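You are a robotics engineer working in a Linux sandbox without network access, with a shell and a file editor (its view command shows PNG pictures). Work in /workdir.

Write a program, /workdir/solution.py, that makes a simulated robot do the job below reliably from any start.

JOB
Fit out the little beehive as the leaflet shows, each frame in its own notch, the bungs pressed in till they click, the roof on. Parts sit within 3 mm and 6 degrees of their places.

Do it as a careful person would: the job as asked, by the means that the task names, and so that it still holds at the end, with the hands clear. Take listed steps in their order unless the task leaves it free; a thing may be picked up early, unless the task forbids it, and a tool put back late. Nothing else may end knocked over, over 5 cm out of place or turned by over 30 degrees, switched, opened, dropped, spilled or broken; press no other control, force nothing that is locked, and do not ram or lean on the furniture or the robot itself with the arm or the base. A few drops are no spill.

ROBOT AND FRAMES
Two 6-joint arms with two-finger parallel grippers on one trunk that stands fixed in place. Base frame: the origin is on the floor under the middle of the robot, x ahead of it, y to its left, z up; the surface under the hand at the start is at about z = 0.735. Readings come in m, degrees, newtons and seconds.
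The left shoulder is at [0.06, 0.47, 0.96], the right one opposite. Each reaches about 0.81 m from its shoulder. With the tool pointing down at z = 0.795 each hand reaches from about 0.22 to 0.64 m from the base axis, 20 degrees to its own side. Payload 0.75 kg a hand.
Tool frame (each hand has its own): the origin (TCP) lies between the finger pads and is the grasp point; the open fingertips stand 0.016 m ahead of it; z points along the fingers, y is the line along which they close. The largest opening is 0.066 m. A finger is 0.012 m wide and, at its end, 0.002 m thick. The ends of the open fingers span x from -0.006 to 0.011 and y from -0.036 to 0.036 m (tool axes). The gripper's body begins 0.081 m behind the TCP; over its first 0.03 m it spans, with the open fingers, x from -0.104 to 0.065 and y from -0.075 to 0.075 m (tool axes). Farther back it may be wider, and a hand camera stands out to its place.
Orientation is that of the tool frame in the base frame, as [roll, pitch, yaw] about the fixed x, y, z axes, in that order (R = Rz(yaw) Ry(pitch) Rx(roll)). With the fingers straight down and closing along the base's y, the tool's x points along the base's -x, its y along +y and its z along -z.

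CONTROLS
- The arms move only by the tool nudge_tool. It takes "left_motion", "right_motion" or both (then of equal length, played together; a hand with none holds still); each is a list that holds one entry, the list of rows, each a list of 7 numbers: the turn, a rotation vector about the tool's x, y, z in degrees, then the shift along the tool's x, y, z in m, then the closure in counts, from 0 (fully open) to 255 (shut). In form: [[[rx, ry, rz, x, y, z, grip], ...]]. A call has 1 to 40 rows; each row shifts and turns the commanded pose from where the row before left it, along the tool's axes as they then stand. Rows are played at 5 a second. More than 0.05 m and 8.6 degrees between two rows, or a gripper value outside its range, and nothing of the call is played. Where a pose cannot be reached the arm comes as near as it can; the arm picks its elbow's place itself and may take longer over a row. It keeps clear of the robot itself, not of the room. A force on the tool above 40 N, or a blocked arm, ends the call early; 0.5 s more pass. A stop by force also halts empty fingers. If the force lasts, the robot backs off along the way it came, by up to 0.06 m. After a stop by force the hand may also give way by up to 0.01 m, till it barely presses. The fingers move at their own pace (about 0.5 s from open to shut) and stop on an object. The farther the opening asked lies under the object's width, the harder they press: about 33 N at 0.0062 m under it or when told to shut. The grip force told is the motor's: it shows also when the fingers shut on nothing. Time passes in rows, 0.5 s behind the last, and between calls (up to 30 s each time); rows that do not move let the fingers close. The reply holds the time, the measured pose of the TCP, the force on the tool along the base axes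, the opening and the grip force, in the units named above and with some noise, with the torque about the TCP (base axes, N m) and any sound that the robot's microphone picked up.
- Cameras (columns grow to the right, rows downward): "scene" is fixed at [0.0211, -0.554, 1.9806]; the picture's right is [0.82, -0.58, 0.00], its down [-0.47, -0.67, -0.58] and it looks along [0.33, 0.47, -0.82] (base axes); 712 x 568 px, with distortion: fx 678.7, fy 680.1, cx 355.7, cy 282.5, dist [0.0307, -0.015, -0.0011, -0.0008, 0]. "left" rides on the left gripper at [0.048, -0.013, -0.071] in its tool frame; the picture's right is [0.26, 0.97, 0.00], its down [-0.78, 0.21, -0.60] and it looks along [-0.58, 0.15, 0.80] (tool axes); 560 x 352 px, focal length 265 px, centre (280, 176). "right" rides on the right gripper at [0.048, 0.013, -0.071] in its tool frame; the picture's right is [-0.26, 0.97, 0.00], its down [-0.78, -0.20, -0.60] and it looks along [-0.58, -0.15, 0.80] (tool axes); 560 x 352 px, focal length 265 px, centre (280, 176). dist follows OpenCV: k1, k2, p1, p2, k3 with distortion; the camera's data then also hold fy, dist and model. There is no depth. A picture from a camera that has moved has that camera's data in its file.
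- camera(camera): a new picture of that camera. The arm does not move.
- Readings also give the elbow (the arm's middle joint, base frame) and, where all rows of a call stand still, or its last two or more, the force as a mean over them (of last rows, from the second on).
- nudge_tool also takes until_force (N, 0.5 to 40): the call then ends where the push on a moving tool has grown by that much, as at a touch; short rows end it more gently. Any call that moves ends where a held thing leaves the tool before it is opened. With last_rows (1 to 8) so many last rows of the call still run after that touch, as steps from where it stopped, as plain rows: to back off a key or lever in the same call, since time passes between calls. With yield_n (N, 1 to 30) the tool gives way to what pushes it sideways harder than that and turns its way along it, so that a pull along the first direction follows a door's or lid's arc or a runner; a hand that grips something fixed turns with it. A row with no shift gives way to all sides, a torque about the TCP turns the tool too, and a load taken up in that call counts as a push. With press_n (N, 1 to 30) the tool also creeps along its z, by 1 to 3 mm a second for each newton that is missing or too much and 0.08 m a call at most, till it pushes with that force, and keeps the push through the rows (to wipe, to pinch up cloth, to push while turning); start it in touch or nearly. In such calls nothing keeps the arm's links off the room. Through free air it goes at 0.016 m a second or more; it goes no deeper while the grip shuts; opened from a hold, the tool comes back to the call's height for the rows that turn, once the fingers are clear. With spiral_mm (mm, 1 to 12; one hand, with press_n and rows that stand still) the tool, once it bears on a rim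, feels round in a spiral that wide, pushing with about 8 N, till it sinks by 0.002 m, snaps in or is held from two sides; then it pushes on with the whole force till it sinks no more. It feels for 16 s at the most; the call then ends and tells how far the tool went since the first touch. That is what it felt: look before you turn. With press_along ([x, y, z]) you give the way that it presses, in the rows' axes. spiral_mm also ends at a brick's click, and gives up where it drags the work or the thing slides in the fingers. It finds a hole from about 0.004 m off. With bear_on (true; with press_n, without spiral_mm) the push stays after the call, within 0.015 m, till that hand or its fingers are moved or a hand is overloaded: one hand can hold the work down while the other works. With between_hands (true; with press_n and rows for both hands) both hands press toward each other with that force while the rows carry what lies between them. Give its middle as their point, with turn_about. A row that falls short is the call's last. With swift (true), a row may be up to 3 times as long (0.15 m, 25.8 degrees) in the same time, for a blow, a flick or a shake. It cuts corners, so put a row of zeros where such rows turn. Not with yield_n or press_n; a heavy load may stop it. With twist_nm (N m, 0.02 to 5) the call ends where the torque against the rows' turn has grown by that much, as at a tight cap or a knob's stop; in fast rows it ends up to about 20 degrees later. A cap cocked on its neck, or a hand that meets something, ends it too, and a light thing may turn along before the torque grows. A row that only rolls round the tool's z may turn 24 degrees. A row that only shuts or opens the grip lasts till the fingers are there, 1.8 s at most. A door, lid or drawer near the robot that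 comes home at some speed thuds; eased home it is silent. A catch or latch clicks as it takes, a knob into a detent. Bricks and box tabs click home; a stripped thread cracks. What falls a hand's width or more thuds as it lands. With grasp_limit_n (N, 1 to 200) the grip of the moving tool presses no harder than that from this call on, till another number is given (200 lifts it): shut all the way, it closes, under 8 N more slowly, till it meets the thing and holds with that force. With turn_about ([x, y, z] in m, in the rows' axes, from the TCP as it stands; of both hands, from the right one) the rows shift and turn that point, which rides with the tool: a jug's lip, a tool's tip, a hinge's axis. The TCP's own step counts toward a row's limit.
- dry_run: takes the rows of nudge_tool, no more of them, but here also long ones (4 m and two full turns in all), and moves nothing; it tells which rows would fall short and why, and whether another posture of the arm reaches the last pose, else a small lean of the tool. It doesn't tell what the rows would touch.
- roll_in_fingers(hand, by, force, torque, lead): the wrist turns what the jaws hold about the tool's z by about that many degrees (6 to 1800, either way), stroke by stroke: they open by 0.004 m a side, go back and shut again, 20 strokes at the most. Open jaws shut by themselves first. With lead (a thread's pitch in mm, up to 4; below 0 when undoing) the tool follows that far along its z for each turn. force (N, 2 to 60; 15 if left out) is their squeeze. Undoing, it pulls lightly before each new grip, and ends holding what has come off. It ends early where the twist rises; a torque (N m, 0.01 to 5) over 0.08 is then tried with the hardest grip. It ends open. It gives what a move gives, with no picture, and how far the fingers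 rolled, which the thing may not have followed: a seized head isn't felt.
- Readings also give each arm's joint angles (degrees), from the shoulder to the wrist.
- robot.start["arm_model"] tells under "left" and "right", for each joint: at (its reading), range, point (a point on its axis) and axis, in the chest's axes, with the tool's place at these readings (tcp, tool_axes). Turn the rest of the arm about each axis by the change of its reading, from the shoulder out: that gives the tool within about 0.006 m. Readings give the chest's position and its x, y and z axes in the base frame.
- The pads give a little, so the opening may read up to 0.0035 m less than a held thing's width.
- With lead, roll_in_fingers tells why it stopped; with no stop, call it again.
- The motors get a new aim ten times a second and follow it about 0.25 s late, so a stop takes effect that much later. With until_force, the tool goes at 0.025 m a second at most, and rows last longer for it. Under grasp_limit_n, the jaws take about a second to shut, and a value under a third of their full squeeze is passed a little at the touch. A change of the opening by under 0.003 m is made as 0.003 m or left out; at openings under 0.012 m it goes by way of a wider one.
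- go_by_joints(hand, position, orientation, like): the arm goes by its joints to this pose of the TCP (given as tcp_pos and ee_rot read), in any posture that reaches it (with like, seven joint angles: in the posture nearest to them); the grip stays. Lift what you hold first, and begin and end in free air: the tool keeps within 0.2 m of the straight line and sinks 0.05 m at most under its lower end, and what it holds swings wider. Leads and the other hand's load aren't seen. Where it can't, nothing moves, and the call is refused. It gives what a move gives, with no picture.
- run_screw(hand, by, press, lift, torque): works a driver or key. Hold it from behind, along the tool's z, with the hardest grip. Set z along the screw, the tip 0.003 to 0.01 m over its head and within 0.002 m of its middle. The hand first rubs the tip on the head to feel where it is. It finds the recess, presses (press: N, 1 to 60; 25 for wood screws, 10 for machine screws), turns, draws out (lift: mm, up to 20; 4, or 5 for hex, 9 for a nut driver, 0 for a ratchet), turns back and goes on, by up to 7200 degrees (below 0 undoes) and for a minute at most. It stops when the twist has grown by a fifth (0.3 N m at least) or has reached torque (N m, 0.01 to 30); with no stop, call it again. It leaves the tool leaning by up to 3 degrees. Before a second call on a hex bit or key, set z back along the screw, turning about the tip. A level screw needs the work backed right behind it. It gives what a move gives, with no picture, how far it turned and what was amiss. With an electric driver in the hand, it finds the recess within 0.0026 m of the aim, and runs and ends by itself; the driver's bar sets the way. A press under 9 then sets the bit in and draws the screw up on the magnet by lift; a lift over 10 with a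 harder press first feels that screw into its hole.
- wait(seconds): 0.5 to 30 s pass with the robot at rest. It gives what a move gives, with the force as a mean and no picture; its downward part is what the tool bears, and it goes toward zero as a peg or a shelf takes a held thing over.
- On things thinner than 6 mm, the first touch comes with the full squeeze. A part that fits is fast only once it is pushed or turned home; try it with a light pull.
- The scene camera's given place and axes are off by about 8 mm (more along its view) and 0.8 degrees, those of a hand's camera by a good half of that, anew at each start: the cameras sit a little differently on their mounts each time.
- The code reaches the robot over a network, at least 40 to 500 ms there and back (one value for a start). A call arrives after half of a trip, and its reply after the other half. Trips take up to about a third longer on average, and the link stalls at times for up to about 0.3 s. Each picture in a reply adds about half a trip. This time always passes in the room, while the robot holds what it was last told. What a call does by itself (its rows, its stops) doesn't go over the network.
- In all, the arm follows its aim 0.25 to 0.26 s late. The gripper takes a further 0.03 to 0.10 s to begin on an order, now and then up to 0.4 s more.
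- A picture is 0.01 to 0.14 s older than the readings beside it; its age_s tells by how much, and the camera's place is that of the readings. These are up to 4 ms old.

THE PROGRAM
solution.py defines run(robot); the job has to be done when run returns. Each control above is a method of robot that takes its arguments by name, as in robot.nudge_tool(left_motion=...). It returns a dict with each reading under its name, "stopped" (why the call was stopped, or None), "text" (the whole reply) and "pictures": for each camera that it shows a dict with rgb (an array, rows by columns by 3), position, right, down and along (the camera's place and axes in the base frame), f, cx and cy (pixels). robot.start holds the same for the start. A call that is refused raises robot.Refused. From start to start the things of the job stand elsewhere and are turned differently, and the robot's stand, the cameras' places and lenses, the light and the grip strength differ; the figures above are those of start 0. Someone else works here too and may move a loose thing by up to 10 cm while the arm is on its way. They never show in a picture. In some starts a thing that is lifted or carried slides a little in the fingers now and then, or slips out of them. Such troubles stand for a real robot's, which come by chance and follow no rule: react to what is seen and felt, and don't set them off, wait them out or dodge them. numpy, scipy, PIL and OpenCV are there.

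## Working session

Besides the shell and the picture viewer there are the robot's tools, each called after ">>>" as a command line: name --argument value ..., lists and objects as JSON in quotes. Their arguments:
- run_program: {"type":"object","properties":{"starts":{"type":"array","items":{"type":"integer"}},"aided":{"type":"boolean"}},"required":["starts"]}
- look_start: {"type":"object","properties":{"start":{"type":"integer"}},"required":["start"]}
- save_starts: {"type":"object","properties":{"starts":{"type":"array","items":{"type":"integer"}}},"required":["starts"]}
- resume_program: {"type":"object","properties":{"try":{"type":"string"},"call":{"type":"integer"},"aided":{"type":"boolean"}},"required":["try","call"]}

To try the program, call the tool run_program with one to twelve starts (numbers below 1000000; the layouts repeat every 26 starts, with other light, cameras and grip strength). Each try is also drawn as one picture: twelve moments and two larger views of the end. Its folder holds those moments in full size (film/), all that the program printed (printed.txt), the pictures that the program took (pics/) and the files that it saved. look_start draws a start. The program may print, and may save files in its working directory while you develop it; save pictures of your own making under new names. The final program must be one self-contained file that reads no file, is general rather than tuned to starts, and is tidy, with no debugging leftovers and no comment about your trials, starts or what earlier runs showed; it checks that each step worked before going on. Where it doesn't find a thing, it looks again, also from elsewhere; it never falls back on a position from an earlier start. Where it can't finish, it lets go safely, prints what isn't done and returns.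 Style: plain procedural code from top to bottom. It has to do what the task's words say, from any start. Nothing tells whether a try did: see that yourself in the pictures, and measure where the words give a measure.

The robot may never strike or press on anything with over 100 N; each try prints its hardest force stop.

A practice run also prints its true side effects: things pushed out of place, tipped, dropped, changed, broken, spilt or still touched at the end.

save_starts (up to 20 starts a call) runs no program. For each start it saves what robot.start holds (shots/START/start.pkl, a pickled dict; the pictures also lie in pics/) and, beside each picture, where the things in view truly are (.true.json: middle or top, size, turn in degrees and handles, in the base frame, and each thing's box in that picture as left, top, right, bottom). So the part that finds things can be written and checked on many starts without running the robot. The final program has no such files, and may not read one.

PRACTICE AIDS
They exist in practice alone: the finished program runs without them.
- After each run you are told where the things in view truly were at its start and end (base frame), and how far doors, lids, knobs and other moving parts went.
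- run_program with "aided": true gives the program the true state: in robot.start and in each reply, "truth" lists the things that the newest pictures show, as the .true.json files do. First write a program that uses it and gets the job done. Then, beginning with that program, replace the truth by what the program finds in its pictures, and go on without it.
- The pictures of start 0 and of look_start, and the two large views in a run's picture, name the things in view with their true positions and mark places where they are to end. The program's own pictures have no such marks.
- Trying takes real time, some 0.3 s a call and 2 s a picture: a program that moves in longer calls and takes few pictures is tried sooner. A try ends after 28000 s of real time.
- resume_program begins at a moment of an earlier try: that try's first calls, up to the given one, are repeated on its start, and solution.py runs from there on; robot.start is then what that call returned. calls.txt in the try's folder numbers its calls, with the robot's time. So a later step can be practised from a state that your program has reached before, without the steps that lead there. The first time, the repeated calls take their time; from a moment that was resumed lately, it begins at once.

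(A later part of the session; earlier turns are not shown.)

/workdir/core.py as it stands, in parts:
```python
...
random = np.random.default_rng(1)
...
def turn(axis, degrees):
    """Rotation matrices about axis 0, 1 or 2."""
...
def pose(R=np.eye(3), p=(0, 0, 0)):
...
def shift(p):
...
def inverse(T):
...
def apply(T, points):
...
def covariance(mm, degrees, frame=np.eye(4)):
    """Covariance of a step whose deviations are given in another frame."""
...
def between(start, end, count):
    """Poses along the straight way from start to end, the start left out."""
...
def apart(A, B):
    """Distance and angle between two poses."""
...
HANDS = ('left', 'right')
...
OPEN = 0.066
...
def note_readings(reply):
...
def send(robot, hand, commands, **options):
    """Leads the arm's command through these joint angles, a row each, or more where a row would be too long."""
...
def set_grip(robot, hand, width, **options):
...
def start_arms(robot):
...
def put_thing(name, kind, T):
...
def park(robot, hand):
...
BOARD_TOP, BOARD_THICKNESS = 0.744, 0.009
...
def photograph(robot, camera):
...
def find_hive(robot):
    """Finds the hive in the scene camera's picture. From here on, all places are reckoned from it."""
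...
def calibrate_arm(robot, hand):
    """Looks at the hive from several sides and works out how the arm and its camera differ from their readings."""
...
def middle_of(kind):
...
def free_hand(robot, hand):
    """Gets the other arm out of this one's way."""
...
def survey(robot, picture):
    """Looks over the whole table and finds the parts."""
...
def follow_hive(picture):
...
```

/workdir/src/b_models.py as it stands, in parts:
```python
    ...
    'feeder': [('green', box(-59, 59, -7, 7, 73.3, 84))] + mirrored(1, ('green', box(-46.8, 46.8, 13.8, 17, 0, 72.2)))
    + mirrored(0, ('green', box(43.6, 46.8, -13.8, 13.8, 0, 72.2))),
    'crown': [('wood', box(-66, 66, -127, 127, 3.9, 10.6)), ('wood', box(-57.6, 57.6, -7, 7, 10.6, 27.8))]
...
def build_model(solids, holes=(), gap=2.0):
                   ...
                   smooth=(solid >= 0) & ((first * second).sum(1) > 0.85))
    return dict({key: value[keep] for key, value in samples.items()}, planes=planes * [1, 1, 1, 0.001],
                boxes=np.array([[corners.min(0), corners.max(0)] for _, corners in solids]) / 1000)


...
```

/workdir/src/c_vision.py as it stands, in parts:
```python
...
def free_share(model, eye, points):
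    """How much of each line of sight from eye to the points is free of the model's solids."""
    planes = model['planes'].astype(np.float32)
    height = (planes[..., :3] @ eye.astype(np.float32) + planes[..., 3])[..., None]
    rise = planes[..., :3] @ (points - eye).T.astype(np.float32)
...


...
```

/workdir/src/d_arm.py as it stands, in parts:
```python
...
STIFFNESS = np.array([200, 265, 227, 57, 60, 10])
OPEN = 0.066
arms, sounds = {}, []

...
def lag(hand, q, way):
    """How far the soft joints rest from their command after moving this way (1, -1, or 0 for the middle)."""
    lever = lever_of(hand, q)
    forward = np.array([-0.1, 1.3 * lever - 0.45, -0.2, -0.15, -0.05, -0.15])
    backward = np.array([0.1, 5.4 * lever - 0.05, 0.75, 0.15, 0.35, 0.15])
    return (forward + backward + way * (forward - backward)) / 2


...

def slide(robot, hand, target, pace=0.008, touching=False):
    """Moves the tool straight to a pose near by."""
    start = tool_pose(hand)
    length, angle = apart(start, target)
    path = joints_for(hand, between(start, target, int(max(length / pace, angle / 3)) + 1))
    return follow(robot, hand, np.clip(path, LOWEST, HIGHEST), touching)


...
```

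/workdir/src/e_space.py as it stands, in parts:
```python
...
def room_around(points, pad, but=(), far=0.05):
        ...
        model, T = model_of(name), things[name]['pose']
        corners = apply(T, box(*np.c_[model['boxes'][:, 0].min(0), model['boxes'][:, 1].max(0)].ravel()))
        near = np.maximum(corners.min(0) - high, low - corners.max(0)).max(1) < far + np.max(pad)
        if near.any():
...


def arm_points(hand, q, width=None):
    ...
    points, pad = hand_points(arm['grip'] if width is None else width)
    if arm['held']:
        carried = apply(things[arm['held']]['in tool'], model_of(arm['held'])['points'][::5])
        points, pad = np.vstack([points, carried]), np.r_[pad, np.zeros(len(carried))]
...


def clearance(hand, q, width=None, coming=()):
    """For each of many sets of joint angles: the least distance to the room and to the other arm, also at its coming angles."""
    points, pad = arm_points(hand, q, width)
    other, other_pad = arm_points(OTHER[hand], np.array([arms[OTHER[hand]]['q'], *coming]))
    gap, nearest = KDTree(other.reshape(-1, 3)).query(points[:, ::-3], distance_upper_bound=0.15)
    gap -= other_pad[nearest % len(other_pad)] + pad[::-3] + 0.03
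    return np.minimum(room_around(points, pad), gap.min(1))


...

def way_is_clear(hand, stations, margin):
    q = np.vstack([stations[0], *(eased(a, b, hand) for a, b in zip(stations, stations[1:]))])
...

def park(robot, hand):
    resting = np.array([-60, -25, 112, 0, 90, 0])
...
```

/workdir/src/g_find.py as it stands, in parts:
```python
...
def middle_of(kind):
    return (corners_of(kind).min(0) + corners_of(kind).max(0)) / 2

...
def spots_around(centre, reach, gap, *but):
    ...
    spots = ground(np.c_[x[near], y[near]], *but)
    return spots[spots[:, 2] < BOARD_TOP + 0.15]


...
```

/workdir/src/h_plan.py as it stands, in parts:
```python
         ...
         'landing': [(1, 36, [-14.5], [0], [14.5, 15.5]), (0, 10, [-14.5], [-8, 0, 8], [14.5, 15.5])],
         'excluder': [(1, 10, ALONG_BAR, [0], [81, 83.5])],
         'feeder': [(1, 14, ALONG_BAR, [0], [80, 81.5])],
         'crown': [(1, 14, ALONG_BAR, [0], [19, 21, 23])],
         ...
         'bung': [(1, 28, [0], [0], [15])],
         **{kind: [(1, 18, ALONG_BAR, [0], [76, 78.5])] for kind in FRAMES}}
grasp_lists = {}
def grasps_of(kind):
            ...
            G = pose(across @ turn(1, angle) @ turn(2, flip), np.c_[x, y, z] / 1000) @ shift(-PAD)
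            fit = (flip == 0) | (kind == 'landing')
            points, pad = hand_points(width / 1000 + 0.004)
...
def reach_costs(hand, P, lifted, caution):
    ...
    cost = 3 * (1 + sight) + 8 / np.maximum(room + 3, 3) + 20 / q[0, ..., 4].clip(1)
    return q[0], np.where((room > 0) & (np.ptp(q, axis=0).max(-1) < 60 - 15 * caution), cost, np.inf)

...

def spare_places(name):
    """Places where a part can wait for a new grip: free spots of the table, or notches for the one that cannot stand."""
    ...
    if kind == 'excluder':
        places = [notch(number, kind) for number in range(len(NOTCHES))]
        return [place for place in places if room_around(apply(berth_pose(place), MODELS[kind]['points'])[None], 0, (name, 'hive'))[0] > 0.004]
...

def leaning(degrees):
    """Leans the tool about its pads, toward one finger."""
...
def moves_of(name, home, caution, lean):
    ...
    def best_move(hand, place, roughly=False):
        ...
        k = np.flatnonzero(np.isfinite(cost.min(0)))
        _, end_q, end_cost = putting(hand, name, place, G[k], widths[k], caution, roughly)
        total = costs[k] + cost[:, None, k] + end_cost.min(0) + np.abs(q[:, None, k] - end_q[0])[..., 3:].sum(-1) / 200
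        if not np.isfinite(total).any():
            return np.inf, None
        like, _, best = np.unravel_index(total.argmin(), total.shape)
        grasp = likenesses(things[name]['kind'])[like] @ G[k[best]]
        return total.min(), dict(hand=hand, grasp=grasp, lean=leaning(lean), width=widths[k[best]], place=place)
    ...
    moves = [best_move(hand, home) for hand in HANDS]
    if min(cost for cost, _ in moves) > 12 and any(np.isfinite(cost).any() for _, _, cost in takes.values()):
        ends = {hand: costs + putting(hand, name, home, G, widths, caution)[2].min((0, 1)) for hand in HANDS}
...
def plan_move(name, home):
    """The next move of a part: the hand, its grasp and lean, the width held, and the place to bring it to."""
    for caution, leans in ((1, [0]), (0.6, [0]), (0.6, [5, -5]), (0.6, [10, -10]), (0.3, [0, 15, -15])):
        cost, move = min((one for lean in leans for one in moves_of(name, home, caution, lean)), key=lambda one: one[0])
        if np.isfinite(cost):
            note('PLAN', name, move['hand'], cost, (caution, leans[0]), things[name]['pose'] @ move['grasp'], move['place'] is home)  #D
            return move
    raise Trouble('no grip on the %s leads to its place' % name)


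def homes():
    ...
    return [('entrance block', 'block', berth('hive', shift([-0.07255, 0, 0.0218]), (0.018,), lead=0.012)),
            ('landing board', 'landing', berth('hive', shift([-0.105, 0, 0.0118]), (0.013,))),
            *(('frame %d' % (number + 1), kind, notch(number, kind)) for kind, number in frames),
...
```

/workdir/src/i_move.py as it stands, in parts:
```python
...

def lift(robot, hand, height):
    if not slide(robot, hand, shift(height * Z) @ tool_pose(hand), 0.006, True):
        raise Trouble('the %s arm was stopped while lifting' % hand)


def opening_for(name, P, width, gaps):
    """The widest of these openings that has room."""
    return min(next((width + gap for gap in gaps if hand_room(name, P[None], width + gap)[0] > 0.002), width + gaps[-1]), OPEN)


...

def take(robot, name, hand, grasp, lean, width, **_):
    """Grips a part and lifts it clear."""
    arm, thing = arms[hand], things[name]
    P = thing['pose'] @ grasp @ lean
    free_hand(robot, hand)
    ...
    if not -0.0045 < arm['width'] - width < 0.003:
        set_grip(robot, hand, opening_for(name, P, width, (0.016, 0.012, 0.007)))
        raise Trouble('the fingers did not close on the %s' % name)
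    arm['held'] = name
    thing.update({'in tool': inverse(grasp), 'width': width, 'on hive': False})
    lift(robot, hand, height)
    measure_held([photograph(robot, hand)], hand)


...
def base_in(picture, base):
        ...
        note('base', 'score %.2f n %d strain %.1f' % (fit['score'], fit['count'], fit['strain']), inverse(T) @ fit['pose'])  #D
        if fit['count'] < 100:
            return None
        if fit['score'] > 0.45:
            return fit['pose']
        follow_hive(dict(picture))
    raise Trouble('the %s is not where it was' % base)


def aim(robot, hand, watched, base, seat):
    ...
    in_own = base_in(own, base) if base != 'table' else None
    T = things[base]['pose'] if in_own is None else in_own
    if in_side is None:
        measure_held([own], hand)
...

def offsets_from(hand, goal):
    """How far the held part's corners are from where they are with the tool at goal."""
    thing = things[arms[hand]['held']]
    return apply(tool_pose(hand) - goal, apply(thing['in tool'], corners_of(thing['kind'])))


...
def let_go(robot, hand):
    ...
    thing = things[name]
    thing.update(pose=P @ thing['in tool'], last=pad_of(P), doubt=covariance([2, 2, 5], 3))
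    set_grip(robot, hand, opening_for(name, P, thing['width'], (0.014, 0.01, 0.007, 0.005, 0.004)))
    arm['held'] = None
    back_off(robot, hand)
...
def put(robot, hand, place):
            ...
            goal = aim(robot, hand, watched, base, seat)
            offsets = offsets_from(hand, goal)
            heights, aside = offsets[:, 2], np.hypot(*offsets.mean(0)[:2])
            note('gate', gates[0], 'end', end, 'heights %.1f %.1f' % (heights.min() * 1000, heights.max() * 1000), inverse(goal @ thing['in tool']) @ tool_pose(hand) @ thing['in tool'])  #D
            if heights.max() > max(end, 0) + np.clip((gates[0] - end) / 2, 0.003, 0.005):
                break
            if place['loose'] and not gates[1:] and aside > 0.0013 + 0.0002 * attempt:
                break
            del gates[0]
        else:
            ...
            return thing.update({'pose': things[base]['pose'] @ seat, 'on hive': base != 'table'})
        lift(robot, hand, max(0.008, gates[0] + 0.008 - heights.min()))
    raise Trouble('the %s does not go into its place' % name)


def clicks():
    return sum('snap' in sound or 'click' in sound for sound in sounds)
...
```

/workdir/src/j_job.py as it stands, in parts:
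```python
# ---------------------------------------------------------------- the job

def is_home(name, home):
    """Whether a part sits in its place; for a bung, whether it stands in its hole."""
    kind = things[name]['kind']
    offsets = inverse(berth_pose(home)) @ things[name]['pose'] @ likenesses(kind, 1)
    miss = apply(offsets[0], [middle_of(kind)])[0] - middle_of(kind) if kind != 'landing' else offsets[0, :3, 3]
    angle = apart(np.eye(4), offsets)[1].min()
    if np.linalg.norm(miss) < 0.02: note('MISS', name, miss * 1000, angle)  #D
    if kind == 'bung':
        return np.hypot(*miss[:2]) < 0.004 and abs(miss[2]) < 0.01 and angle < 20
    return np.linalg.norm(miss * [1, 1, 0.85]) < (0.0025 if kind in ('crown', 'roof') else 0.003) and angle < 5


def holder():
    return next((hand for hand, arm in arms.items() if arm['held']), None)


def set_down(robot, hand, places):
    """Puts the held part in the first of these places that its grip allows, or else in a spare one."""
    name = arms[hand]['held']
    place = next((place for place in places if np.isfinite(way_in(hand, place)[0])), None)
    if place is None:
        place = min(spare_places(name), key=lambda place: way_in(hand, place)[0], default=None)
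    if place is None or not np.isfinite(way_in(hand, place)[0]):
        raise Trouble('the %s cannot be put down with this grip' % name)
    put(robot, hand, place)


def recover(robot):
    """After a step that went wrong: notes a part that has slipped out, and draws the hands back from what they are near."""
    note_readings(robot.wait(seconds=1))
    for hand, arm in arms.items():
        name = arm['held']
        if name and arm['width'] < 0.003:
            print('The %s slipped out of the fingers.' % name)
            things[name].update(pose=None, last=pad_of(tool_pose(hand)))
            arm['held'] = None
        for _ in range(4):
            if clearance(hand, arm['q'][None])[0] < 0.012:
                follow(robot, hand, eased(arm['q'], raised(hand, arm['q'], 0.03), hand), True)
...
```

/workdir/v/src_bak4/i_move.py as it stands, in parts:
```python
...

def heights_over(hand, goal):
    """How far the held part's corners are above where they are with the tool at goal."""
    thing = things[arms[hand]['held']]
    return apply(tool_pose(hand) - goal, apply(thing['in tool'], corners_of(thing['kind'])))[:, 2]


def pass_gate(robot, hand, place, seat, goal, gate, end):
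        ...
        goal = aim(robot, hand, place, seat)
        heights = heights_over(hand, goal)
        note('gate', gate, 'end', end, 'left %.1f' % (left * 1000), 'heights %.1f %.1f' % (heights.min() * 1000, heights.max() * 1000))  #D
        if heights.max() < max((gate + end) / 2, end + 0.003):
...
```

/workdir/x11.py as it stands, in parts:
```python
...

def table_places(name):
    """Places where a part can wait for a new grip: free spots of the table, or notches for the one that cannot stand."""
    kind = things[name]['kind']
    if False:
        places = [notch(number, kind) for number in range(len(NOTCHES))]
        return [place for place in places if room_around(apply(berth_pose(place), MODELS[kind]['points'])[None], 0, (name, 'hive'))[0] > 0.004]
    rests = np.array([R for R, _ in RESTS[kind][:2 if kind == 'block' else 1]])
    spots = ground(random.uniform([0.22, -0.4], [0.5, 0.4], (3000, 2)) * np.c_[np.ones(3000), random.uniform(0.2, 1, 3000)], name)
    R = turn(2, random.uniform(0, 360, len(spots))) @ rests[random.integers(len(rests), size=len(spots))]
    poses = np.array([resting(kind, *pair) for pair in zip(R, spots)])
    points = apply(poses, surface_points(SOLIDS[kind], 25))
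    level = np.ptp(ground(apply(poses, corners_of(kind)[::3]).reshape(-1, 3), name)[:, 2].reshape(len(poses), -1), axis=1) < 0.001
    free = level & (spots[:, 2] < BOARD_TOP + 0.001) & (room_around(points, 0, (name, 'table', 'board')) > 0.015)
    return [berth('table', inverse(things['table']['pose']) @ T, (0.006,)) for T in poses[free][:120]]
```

View /workdir/v/m.png

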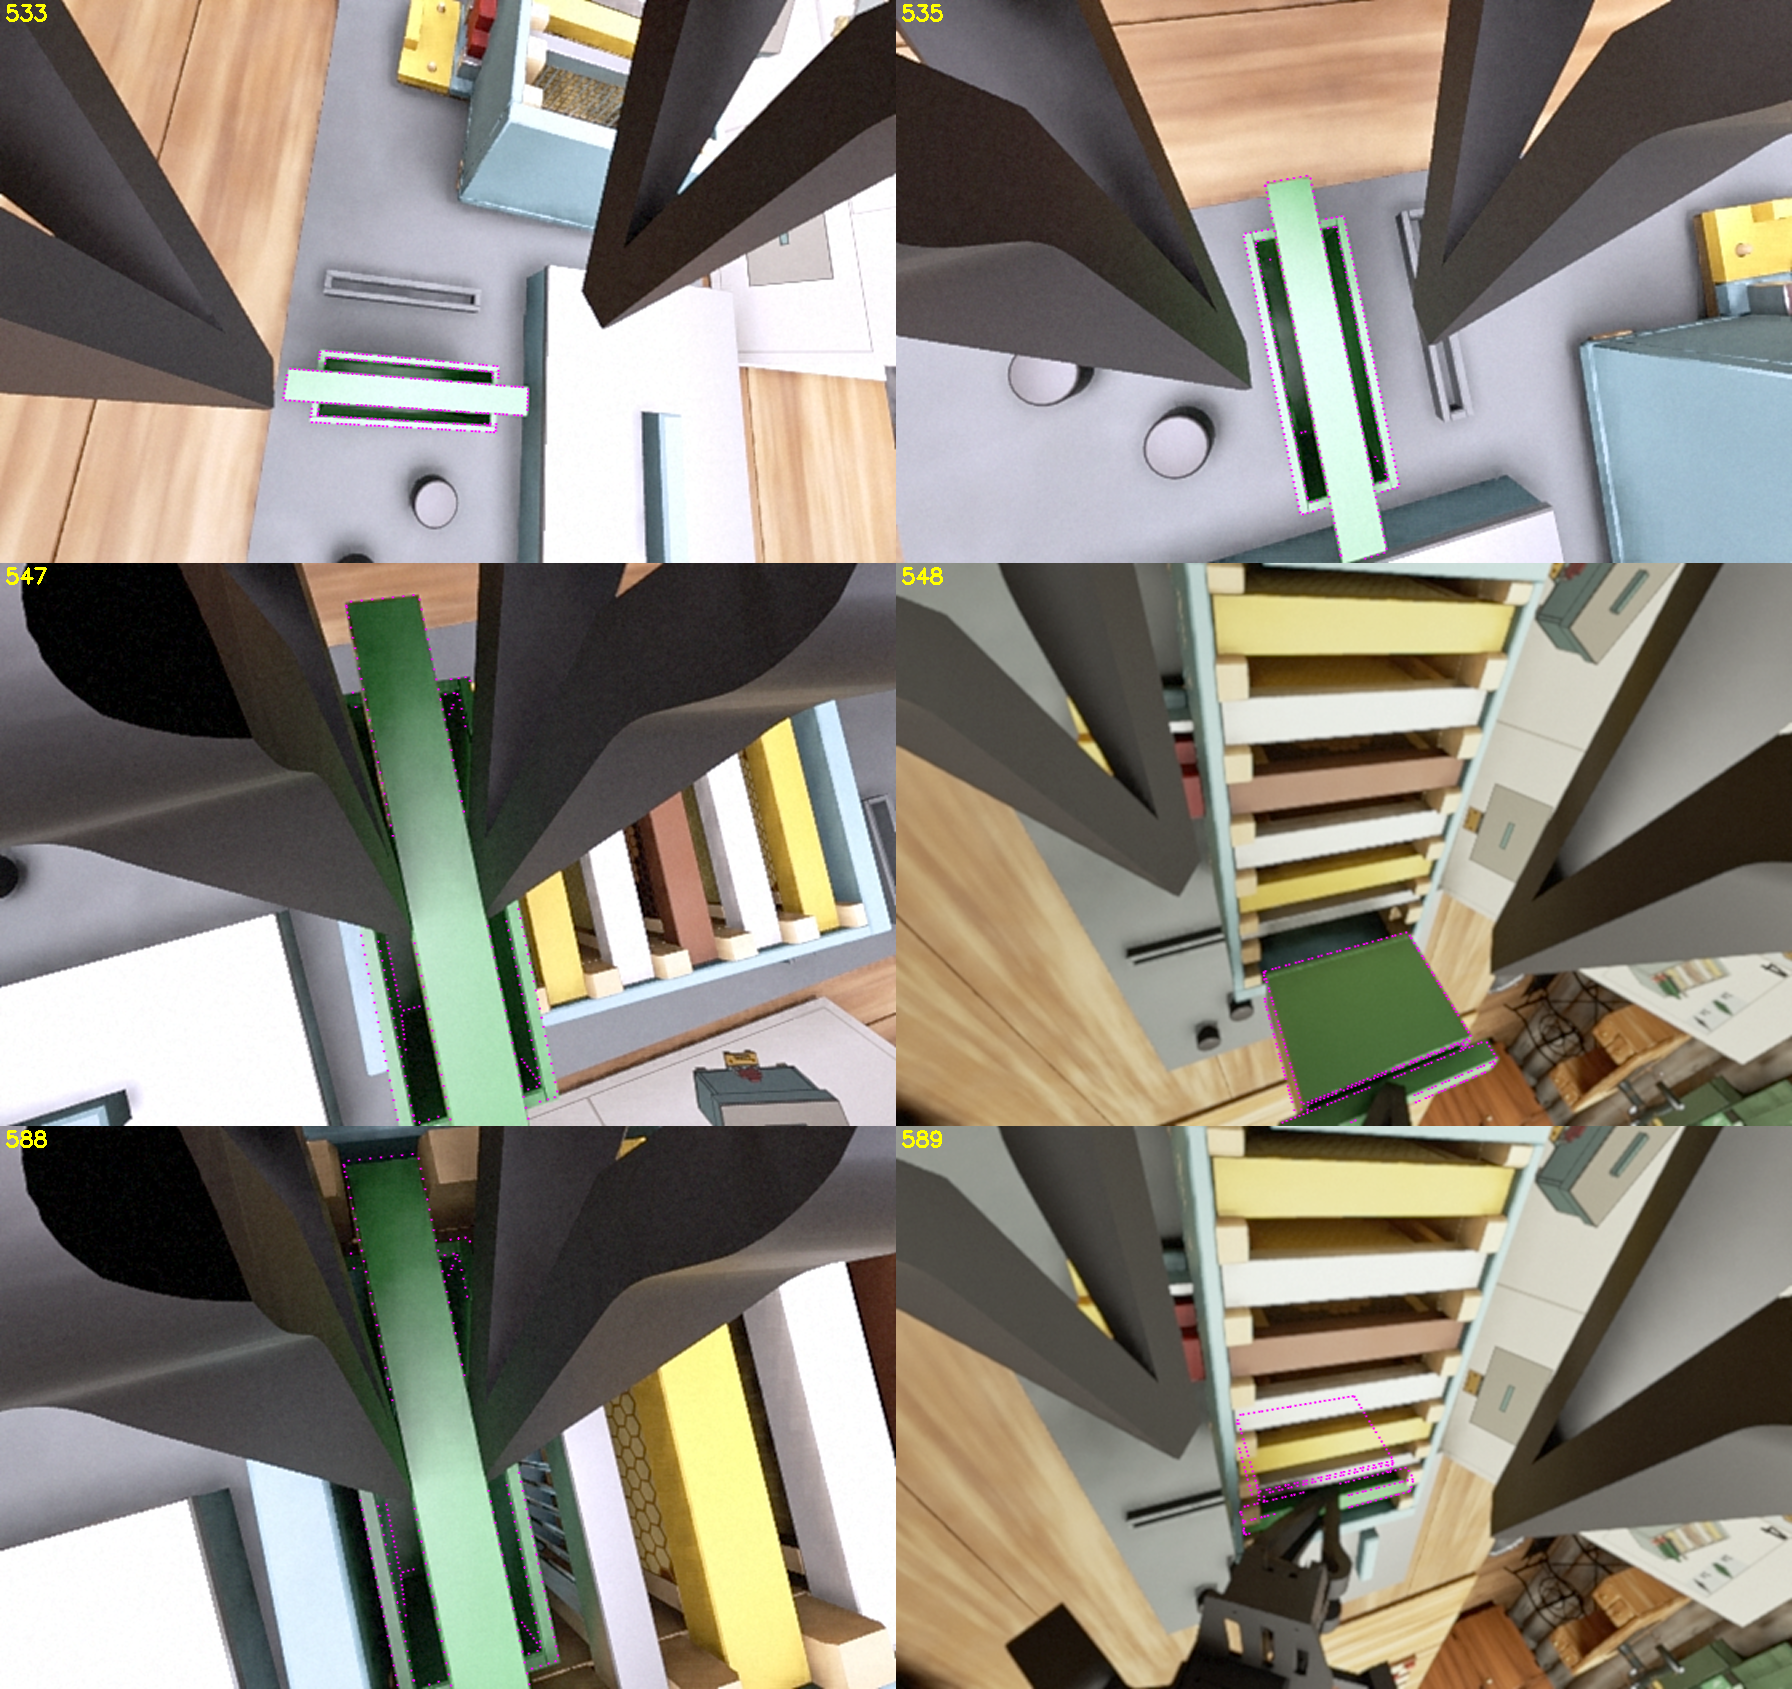

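```bash
cd /workdir && cp -r src v/src_bak5 && python3 - <<'E'
import re
def sub(f,a,b,n=1):
    s=open(f).read(); assert s.count(a)>=1,(f,a); assert n!=1 or s.count(a)==1,(f,a,s.count(a)); open(f,'w').write(s.replace(a,b))
# models
sub('src/b_models.py',"""    + mirrored(0, ('green', box(43.6, 46.8, -13.8, 13.8, 0, 72.2))),""","""    + mirrored(0, ('green', box(43.6, 46.8, -13.8, 13.8, 0, 72.2))) + [('green', box(-43.6, 43.6, -13.8, 13.8, 0, 3.2))],""")
sub('src/b_models.py',"""    return dict({key: value[keep] for key, value in samples.items()}, planes=planes * [1, 1, 1, 0.001],
                boxes=np.array([[corners.min(0), corners.max(0)] for _, corners in solids]) / 1000)""",
"""    boxes = np.array([[corners.min(0), corners.max(0)] for _, corners in solids]) / 1000
    return dict({key: value[keep] for key, value in samples.items()}, planes=planes * [1, 1, 1, 0.001], boxes=boxes,
                outline=box(*np.c_[boxes[:, 0].min(0), boxes[:, 1].max(0)].ravel()))""")
sub('src/c_vision.py',"""    planes = model['planes'].astype(np.float32)
""","""    if len(points) > 3000:
        return np.concatenate([free_share(model, eye, half) for half in np.array_split(points, 2)])
    planes = model['planes'].astype(np.float32)
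""")
# arm
sub('src/d_arm.py',"""    lever = lever_of(hand, q)
""","""    lever, load = lever_of(hand, q), LOADS.get(arms[hand]['held'], 0)
""")
sub('src/d_arm.py',"5.4 * lever - 0.05, 0.75,","(5.4 + 0.4 * load) * lever - 0.05, 0.75 + 0.1 * load,")
sub('src/d_arm.py',"OPEN = 0.066\n","LOADS = {'roof': 2.3, 'crown board': 1.4}\nOPEN = 0.066\n")
sub('src/d_arm.py',"""def slide(robot, hand, target, pace=0.008, touching=False):
    \"\"\"Moves the tool straight to a pose near by.\"\"\"
    start = tool_pose(hand)
    length, angle = apart(start, target)
    path = joints_for(hand, between(start, target, int(max(length / pace, angle / 3)) + 1))
    return follow(robot, hand, np.clip(path, LOWEST, HIGHEST), touching)
""","""def straight(hand, start, end, pace):
    \"\"\"Joint angles that take the tool straight from one pose to another near by.\"\"\"
    length, angle = apart(start, end)
    return np.clip(joints_for(hand, between(start, end, int(max(length / pace, angle / 3)) + 1)), LOWEST, HIGHEST)
""")
# space
sub('src/e_space.py',"""        corners = apply(T, box(*np.c_[model['boxes'][:, 0].min(0), model['boxes'][:, 1].max(0)].ravel()))
""","""        corners = apply(T, model['outline'])
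""")
sub('src/e_space.py',"""    \"\"\"Points on the forearm, the hand and what it carries, with the room to leave around each.\"\"\"""",
"""    \"\"\"Points on the forearm and on the hand, as it is or else empty and opened so far, with the room to leave around each.\"\"\"""")
sub('src/e_space.py',"    if arm['held']:\n        carried","    if arm['held'] and width is None:\n        carried")
sub('src/e_space.py',"""def clearance(hand, q, width=None, coming=()):
    \"\"\"For each of many sets of joint angles: the least distance to the room and to the other arm, also at its coming angles.\"\"\"
    points, pad = arm_points(hand, q, width)
    other, other_pad = arm_points(OTHER[hand], np.array([arms[OTHER[hand]]['q'], *coming]))
    gap, nearest = KDTree(other.reshape(-1, 3)).query(points[:, ::-3], distance_upper_bound=0.15)
    gap -= other_pad[nearest % len(other_pad)] + pad[::-3] + 0.03
    return np.minimum(room_around(points, pad), gap.min(1))
""","""def arm_gap(points, pad, other, other_pad):
    \"\"\"For each set of one arm's points: the least distance to any of the other arm's.\"\"\"
    gap, nearest = KDTree(other.reshape(-1, 3)).query(points[:, ::-3], distance_upper_bound=0.15)
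    return (gap - other_pad[nearest % len(other_pad)] - pad[::-3]).min(1)


def clearance(hand, q, width=None, coming=()):
    \"\"\"For each of many sets of joint angles: the least distance to the room and to the other arm, also at its coming angles.\"\"\"
    own, other = arm_points(hand, q, width), arm_points(OTHER[hand], np.array([arms[OTHER[hand]]['q'], *coming]))
    return np.minimum(room_around(*own), arm_gap(*own, *other) - 0.03)
""")
s=open('src/e_space.py').read()
a=s.index('def way_is_clear'); b=s.index('def park')
s=s[:a]+'''def way_grade(hand, stations):
    """How well a way keeps clear of everything, from 0 (too close) to 3; near its ends it may come as close as they are."""
    q = np.vstack([stations[0], *(eased(a, b, hand) for a, b in zip(stations, stations[1:]))])
    q = np.vstack([np.stack([q[:-1], (q[:-1] + q[1:]) / 2], 1).reshape(-1, 6), q[-1]])
    gone = np.r_[0, np.cumsum(np.linalg.norm(np.diff(tool_pose(hand, q)[:, :3, 3], axis=0), axis=1))]
    room = clearance(hand, q)
    return sum((room + 0.002 > np.minimum(np.minimum(room[0] + slope * gone, room[-1] + slope * (gone[-1] - gone)), margin)).all()
               for margin, slope in ((0.008, 0.1), (0.025, 0.1), (0.025, 0.3)))


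def ways_to(hand, goal):
    """Ways to try, each as a list of stations: the direct one, ever higher ones, and then detours."""
    start = arms[hand]['q']
    for ups in sorted(itertools.product((0, 0.04, 0.09, 0.15, 0.22), repeat=2), key=sum):
        yield [start, *(raised(hand, q, up) for q, up in zip((start, goal), ups) if up), goal]
    for _ in range(60):
        first, last = (raised(hand, q, random.uniform(0.02, 0.2)) for q in (start, goal))
        middle = (first + last) / 2 + random.normal(size=6) * [12, 10, 15, 25, 20, 25] - [0, 15, -10, 0, 0, 0]
        yield [start, first, np.clip(middle, LOWEST, HIGHEST), last, goal]


def travel(robot, hand, goal):
    """Takes the arm to these joint angles through free air."""
    grade, way = 0, None
    for number, stations in enumerate(ways_to(hand, goal)):
        grade, way = max((grade, way), (way_grade(hand, stations), stations), key=lambda one: one[0])
        if grade > (2 if number < 24 else 1):
            break
    if grade < 3: note('way grade', grade, number)  #D
    if way is None:
        raise Trouble('the %s arm finds no free way' % hand)
    if not follow(robot, hand, np.vstack([eased(a, b, hand) for a, b in zip(way, way[1:])])):
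        raise Trouble('the %s arm was stopped on its way' % hand)


'''+s[b:]
open('src/e_space.py','w').write(s)
# finding
sub('src/g_find.py',"""    return (corners_of(kind).min(0) + corners_of(kind).max(0)) / 2""","""    return MODELS[kind]['outline'].mean(0)""")
sub('src/g_find.py',"""    \"\"\"Spots of the ground within both arms' field.\"\"\"""","""    \"\"\"Spots of the ground within both arms' field, and those right under the centre, where a part may have been caught.\"\"\"""")
sub('src/g_find.py',"""    return spots[spots[:, 2] < BOARD_TOP + 0.15]
""","""    under = list(itertools.product((-0.004, 0, 0.004), (-0.004, 0, 0.004), np.arange(0.015, BOARD_TOP - centre[2], -0.005)))
    spots = np.vstack([spots, centre + np.reshape(under, (-1, 3))])
    return spots[spots[:, 2] < BOARD_TOP + 0.15]
""")
# planning
sub('src/h_plan.py',"""         'excluder': [(1, 10, ALONG_BAR, [0], [81, 83.5])],
         'feeder': [(1, 14, ALONG_BAR, [0], [80, 81.5])],""","""         'excluder': [(1, 10, ALONG_BAR, [0], [81, 83.5]), (2, 10.5, [56.5], [-2, 2], [81.75])],
         'feeder': [(1, 14, ALONG_BAR, [0], [80, 81.5]), (2, 10.7, [55.5], [-2, 2], [78.65])],""")
sub('src/h_plan.py',"[(1, 18, ALONG_BAR, [0], [76, 78.5])] for kind","[(1, 18, ALONG_BAR, [0], [76, 78.5]), (2, 11, [54.5], [-3, 3], [76.5])] for kind")
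sub('src/h_plan.py',"fit = (flip == 0) | (kind == 'landing')","fit = (flip == 0) | (kind == 'landing' or axis == 2)")
sub('src/h_plan.py',"""    return q[0], np.where((room > 0) & (np.ptp(q, axis=0).max(-1) < 60 - 15 * caution), cost, np.inf)""",
"""    smooth, level = np.ptp(q, axis=0).max(-1) < 60 - 15 * caution, np.abs(P[..., 2, 1]) < 0.72
    return q[0], np.where((room > 0) & smooth & level, cost, np.inf)""")
s=open('src/h_plan.py').read()
a=s.index('def spare_places'); b=s.index('def leaning')
s=s[:a]+'''def table_places(name):
    """Free spots of the table for a part: upright, or lying where that helps to turn it over."""
    kind, count = things[name]['kind'], 3000
    rests = np.array([R for R, _ in RESTS[kind][:2 if kind == 'block' or things[name]['pose'][2, 2] < -0.5 else 1]])
    spots = ground(np.c_[random.uniform(0.22, 0.5, count), random.uniform(-0.4, 0.4, count) * random.uniform(0.2, 1, count)], name)
    R = turn(2, random.uniform(0, 360, count)) @ rests[random.integers(len(rests), size=count)]
    poses = np.array([resting(kind, *pair) for pair in zip(R, spots)])
    level = np.ptp(ground(apply(poses, MODELS[kind]['outline']).reshape(-1, 3), name)[:, 2].reshape(count, -1), axis=1) < 0.001
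    room = room_around(apply(poses, surface_points(SOLIDS[kind], 25)), 0, (name, 'table', 'board'))
    free = level & (spots[:, 2] < BOARD_TOP + 0.001) & (room > 0.015)
    return [berth('table', inverse(things['table']['pose']) @ T, (0.006,)) for T in poses[free][:120]]


def spare_places(name):
    """Places where a part can wait for a new grip: on the table, or in a free notch for the one that cannot stand."""
    if things[name]['kind'] != 'excluder':
        return table_places(name)
    places = [notch(number, 'excluder') for number in range(len(NOTCHES))]
    return [place for place in places if room_around(apply(berth_pose(place), model_of(name)['points'])[None], 0, (name, 'hive'))[0] > 0.004]


'''+s[b:]
open('src/h_plan.py','w').write(s)
sub('src/h_plan.py',"""    \"\"\"Moves that bring a part home, or to a place on the way there, each with its cost.\"\"\"""",
"""    \"\"\"Moves that bring a part home or to a place on the way there, or with no home given just lift it, each with its cost.\"\"\"""")
sub('src/h_plan.py',"""        _, end_q, end_cost = putting(hand, name, place, G[k], widths[k], caution, roughly)
        total = costs[k] + cost[:, None, k] + end_cost.min(0) + np.abs(q[:, None, k] - end_q[0])[..., 3:].sum(-1) / 200
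""","""        total = costs[k] + cost[:, None, k]
        if place:
            _, end_q, end_cost = putting(hand, name, place, G[k], widths[k], caution, roughly)
            total = total + end_cost.min(0) + np.abs(q[:, None, k] - end_q[0])[..., 3:].sum(-1) / 200
""")
sub('src/h_plan.py',"    if min(cost for cost, _ in moves) > 12 and any(","    if home and min(cost for cost, _ in moves) > 12 and any(")
sub('src/h_plan.py',"""    for caution, leans in ((1, [0]), (0.6, [0]), (0.6, [5, -5]), (0.6, [10, -10]), (0.3, [0, 15, -15])):
        cost, move = min((one for lean in leans for one in moves_of(name, home, caution, lean)), key=lambda one: one[0])
""","""    choices = (1, [0]), (0.6, [0]), (0.6, [5, -5]), (0.6, [10, -10]), (0.3, [0, 15, -15])
    for place, (caution, leans) in itertools.product((home, None), choices):
        cost, move = min((one for lean in leans for one in moves_of(name, place, caution, lean)), key=lambda one: one[0])
""")
sub('src/h_plan.py',"""    raise Trouble('no grip on the %s leads to its place' % name)
""","""    raise Trouble('neither hand can get at the %s' % name)


def plan_hand_over(hand, home):
    \"\"\"Joint angles that hold the part upright in the air, and a grasp on it there for the other hand, with the width held.\"\"\"
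    name, other = arms[hand]['held'], OTHER[hand]
    G, widths, costs = grasps_of(things[name]['kind'])
    ends = costs + np.minimum(putting(other, name, home, G, widths, 1)[2].min((0, 1)), 30)
    T = pose(turn(2, random.uniform(0, 360, 1500)), random.uniform([0.26, -0.2, 0.86], [0.5, 0.2, 1.02], (1500, 3)))
    P = T @ inverse(things[name]['in tool'])
    q = joints_for(hand, np.stack([P, P @ shift(-0.05 * Z)]))
    good = np.flatnonzero((joint_room(q).min(0) > 10) & (np.ptp(q, axis=0).max(-1) < 35))[:200]
    options = []
    for k in good[room_around(*arm_points(hand, q[0, good])) > 0.04][:60] if len(good) else ():
        _, taking_q, cost = taking(other, name, T[k], G, widths, 0.02, 1, True)
        like, grasp = np.unravel_index(np.argsort(cost + ends, None)[:300:3], cost.shape)
        own = arm_points(other, taking_q[like, grasp], widths.max() + 0.022)
        gap = np.minimum(arm_gap(*own, *arm_points(hand, q[:, k], 0.04)), room_around(*own, (name,)))
        total = np.where(gap > 0.015, cost[like, grasp] + ends[grasp] + 0.1 / gap.clip(0.015), np.inf)
        like, grasp = like[total.argmin()], grasp[total.argmin()]
        options.append((total.min(), q[0, k], likenesses(things[name]['kind'])[like] @ G[grasp], widths[grasp]))
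    cost, *plan = min(options, key=lambda option: option[0], default=[np.inf])
    note('HAND OVER', len(good), len(options), cost, *plan)  #D
    return plan if np.isfinite(cost) else None
""")
sub('src/h_plan.py',"berth('hive', shift([-0.105, 0, 0.0118]), (0.013,))","berth('hive', shift([-0.105, 0, 0.0118]), (0.013,), lead=0.012)")
E
```

```text
(no output)
```

```bash
cd /workdir && python3 - <<'E'
def sub(f,a,b,n=1):
    s=open(f).read(); assert s.count(a)>=1,(f,a); assert n!=1 or s.count(a)==1,(f,a,s.count(a)); open(f,'w').write(s.replace(a,b))
f='src/i_move.py'
sub(f,"""        start = tool_pose(hand)
        length, angle = apart(start, P)
        path = joints_for(hand, between(start, P, int(max(length / 0.008, angle / 3)) + 1))
""","""        path = straight(hand, tool_pose(hand), P, 0.008)
""")
sub(f,"""def lift(robot, hand, height):
    if not slide(robot, hand, shift(height * Z) @ tool_pose(hand), 0.006, True):
        raise Trouble('the %s arm was stopped while lifting' % hand)
""","""def centre(robot, hand, goal):
    \"\"\"Shifts the held part sideways till it hangs over where it is with the tool at goal. Returns how far off it stays.\"\"\"
    point = things[arms[hand]['held']]['in tool'][:3, 3]
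    for count in itertools.count():
        error = apply(goal - tool_pose(hand), [point])[0] * [1, 1, 0]
        note('centre', error * 1000)  #D
        if np.linalg.norm(error) < 0.0009 or count == 5:
            return np.linalg.norm(error)
        creep(robot, hand, point, 0.7 * error, np.zeros(3))


def lift(robot, hand, height):
    \"\"\"Raises the tool straight up, and adds to the command while the soft joints leave it short of that height.\"\"\"
    arm, path = arms[hand], straight(hand, tool_pose(hand), shift(height * Z) @ tool_pose(hand), 0.006)
    free = follow(robot, hand, path, True)
    for _ in range(3):
        if free and (tool_pose(hand, path[-1]) - tool_pose(hand))[2, 3] > 0.004:
            note('lift short', (tool_pose(hand, path[-1]) - tool_pose(hand))[2, 3] * 1000)  #D
            free = send(robot, hand, [arm['command'] + path[-1] - arm['q']])
    if not free:
        raise Trouble('the %s arm was stopped while lifting' % hand)
""")
sub(f,"""    return min(next((width + gap for gap in gaps if hand_room(name, P[None], width + gap)[0] > 0.002), width + gaps[-1]), OPEN)
""","""    return min(next((width + gap for gap in gaps if hand_room(name, P[None], width + gap)[0] > 0.0025), width + gaps[-1]), OPEN)
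""")
sub(f,"""def take(robot, name, hand, grasp, lean, width, **_):
    \"\"\"Grips a part and lifts it clear.\"\"\"
    arm, thing = arms[hand], things[name]
""","""def take(robot, name, hand, grasp, width, lean=np.eye(4), **_):
    \"\"\"Grips a part where it stands, or where the other hand holds it, and lifts it clear.\"\"\"
    arm, other, thing = arms[hand], OTHER[hand], things[name]
""")
sub(f,"""        set_grip(robot, hand, opening_for(name, P, width, (0.016, 0.012, 0.007)))
        raise Trouble('the fingers did not close on the %s' % name)
    arm['held'] = name
""","""        set_grip(robot, hand, opening_for(name, P, width, (0.016, 0.012, 0.007)))
        raise Trouble('the fingers did not close on the %s' % name)
    if arms[other]['held']:
        set_grip(robot, other, 0.04)
        follow(robot, other, straight(other, tool_pose(other), tool_pose(other) @ shift(-0.05 * Z), 0.008))
    arm['held'], arms[other]['held'] = name, None
""")
sub(f,"""    \"\"\"The pose in which the picture shows the thing that a part is to go on, or None if too little of it shows.\"\"\"""",
"""    \"\"\"The pose in which the picture shows the thing that a part is to go on, or None if it does not show well enough.\"\"\"""")
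sub(f,"""        if fit['count'] < 100:
            return None
        if fit['score'] > 0.45:
            return fit['pose']
        follow_hive(dict(picture))
    raise Trouble('the %s is not where it was' % base)
""","""        if fit['count'] < 100:
            break
        if fit['score'] > 0.45:
            return fit['pose']
        follow_hive(dict(picture))
    return None
""")
sub(f,"""    T = things[base]['pose'] if in_own is None else in_own
""","""    if watched and in_side is None and in_own is None:
        raise Trouble('the %s is not seen where it was' % base)
    T = things[base]['pose'] if in_own is None else in_own
""")
sub(f,"""    thing.update(pose=P @ thing['in tool'], last=pad_of(P), doubt=covariance([2, 2, 5], 3))
    set_grip(robot, hand, opening_for(name, P, thing['width'], (0.014, 0.01, 0.007, 0.005, 0.004)))
""","""    thing.update(pose=P @ thing['in tool'], last=(P @ thing['in tool'])[:3, 3], doubt=covariance([2, 2, 5], 3))
    set_grip(robot, hand, opening_for(name, shift(-0.002 * Z) @ P, thing['width'], (0.012, 0.009, 0.007, 0.005, 0.004)))
""")
sub(f,"""            offsets = offsets_from(hand, goal)
            heights, aside = offsets[:, 2], np.hypot(*offsets.mean(0)[:2])
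""","""            heights = heights_over(hand, goal)
""")
sub(f,"""            if place['loose'] and not gates[1:] and aside > 0.0013 + 0.0002 * attempt:
                break
""","""            if place['loose'] and not gates[1:] and centre(robot, hand, goal) > 0.0014 + 0.0002 * attempt:
                break
""")
sub(f,"""        lift(robot, hand, max(0.008, gates[0] + 0.008 - heights.min()))
""","""        if place['loose']:
            gates = list(place['gates'])
        lift(robot, hand, max(0.008, gates[0] + 0.008 - heights.min()))
""")
sub(f,"""def offsets_from(hand, goal):
    \"\"\"How far the held part's corners are from where they are with the tool at goal.\"\"\"
    thing = things[arms[hand]['held']]
    return apply(tool_pose(hand) - goal, apply(thing['in tool'], corners_of(thing['kind'])))
""","""def heights_over(hand, goal):
    \"\"\"How far the held part's corners are above where they are with the tool at goal.\"\"\"
    thing = things[arms[hand]['held']]
    return apply(tool_pose(hand) - goal, apply(thing['in tool'], corners_of(thing['kind'])))[:, 2]
""")
sub(f,"""def clicks():""","""def hand_over(robot, hand, home):
    \"\"\"Passes the held part to the other hand for a better grip, and tells whether a way to do so was found.\"\"\"
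    name, plan = arms[hand]['held'], plan_hand_over(hand, home)
    if plan:
        free_hand(robot, hand)
        travel(robot, hand, plan[0])
        measure_held([photograph(robot, hand)], hand)
        things[name].update(pose=tool_pose(hand) @ things[name]['in tool'], doubt=covariance(2, 2))
        take(robot, name, OTHER[hand], *plan[1:])
    return bool(plan)


def clicks():""")
open('src/j_job.py','w').write('''# ---------------------------------------------------------------- the job

def is_home(name, home):
    """Whether a part sits in its place; for a bung, whether it stands in its hole. No part can sink below its seat."""
    kind = things[name]['kind']
    offsets = inverse(berth_pose(home)) @ things[name]['pose'] @ likenesses(kind, 1)
    miss = apply(offsets[0], [middle_of(kind)])[0] - middle_of(kind)
    aside, angle = np.hypot(*miss[:2]), apart(np.eye(4), offsets)[1].min()
    if np.linalg.norm(miss) < 0.02: note('MISS', name, miss * 1000, angle)  #D
    if kind == 'bung':
        return aside < 0.004 and abs(miss[2]) < 0.01 and angle < 20
    return np.hypot(aside, 0.85 * max(miss[2], 0)) < (0.0025 if kind in ('crown', 'roof') else 0.003) and miss[2] > -0.007 and angle < 5


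def holder():
    return next((hand for hand, arm in arms.items() if arm['held']), None)


def handiest(hand, places):
    """The place that suits the present grip best, or None if it allows none of them."""
    costs = [way_in(hand, place)[0] for place in places]
    return places[np.argmin(costs)] if np.isfinite(costs).any() else None


def set_down(robot, hand, planned, home):
    """Puts the held part in the planned place if its grip allows, or else finds another place or another grip for it."""
    name = arms[hand]['held']
    place = (planned and handiest(hand, [planned])) or handiest(hand, [home]) or handiest(hand, spare_places(name))
    if place:
        put(robot, hand, place)
    elif not hand_over(robot, hand, home):
        lay_aside(robot, hand)


def lay_aside(robot, hand):
    """Lowers the held part onto a free spot of the table, in whatever way the grip allows, and lets it go."""
    name = arms[hand]['held']
    place = handiest(hand, table_places(name, True))
    if place is None:
        raise Trouble('the %s cannot be put down with this grip' % name)
    put(robot, hand, place)


def recover(robot):
    """After a step that went wrong: notes a part that has slipped out, and draws the hands back from what they are near."""
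    note_readings(robot.wait(seconds=1))
    for hand in sorted(HANDS, key=lambda hand: hand == holder()):
        arm, name = arms[hand], arms[hand]['held']
        if name:
            T = tool_pose(hand) @ things[name]['in tool']
            things[name].update(pose=T, last=T[:3, 3])
            if arm['width'] < 0.003:
                print('The %s slipped out of the fingers.' % name)
                things[name]['pose'] = arm['held'] = None
        for _ in range(7):
            if clearance(hand, arm['q'][None])[0] > 0.012:
                break
            if joint_room(joints_for(hand, shift(0.02 * Z) @ tool_pose(hand))) > 0:
                lift(robot, hand, 0.02)
            else:
                follow(robot, hand, eased(arm['q'], raised(hand, arm['q'], 0.02), hand), True)


def persist(robot, step, tries):
    """Repeats a step till it tells that its work is done, with a recovery after each trouble."""
    troubled = False
    for _ in range(tries):
        try:
            if troubled:
                recover(robot)
            troubled = False
            if step():
                return True
        except (Trouble, robot.Refused) as trouble:
            print('Trying again: %s.' % trouble)
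            note('TROUBLE', trouble)  #D
            troubled = True
    return False


def advance(robot, name, home):
    """Makes the next move with a part, and tells whether the part is seen to be in its place."""
    planned = None
    if not holder():
        confirm(robot, name)
        if things[name]['on hive'] and not is_home(name, home):
            confirm(robot, name)
        if is_home(name, home):
            return things[name]['kind'] != 'bung' or press_home(robot, name, home)
        move = plan_move(name, home)
        planned = move['place']
        take(robot, name, **move)
    set_down(robot, holder(), planned, home)
    return False


def get_ready(robot):
    for hand in HANDS:
        park(robot, hand)
    picture = find_hive(robot)
    for hand in HANDS:
        calibrate_arm(robot, hand)
        park(robot, hand)
    for name, kind, _ in homes():
        put_thing(name, kind, None)
    survey(robot, picture)
    return True


def withdraw(robot):
    """Lays aside what a hand still holds and takes both hands clear."""
    if holder():
        recover(robot)
    if holder():
        lay_aside(robot, holder())
    for hand in HANDS:
        park(robot, hand)
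    return True


def run(robot):
    start_arms(robot)
    left = homes()
    if persist(robot, lambda: get_ready(robot), 3):
        while left and persist(robot, lambda: advance(robot, left[0][0], left[0][2]), 14):
            del left[0]
            checkpoint()  #D
    persist(robot, lambda: withdraw(robot), 4)
    print('Not done: %s.' % ', '.join(name for name, _, _ in left) if left else 'The hive is fitted out.')
''')
f='src/h_plan.py'
sub(f,"""def table_places(name):
    \"\"\"Free spots of the table for a part: upright, or lying where that helps to turn it over.\"\"\"
    kind, count = things[name]['kind'], 3000
    rests = np.array([R for R, _ in RESTS[kind][:2 if kind == 'block' or things[name]['pose'][2, 2] < -0.5 else 1]])
""","""def table_places(name, lying):
    \"\"\"Free spots of the table for a part that stands upright, or may also lie.\"\"\"
    kind, count = things[name]['kind'], 3000
    rests = np.array([R for R, _ in RESTS[kind][:1 + lying]])
""")
sub(f,"""    if things[name]['kind'] != 'excluder':
        return table_places(name)
""","""    kind, upside_down = things[name]['kind'], things[name]['pose'][2, 2] < -0.5
    if kind != 'excluder':
        return table_places(name, kind == 'block' or upside_down)
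""")
sub(f,"notch(number, 'excluder') for number in range(len(NOTCHES))","notch(number, kind) for number in range(len(NOTCHES))")
E
grep -n "lost" src/*.py; grep -n "slide(" src/*.py
```

```text
src/g_find.py:102:    things[name].update(pose=shift(-sunk * Z) @ fit['pose'], doubt=fit['doubt'], last=fit['pose'][:3, 3], lost=0)
src/g_find.py:274:        if other == name or not things[other].get('lost'):
src/g_find.py:275:            things[other]['lost'] = 0 if look_for(robot, other) else things[other].get('lost', 0) + 1
```

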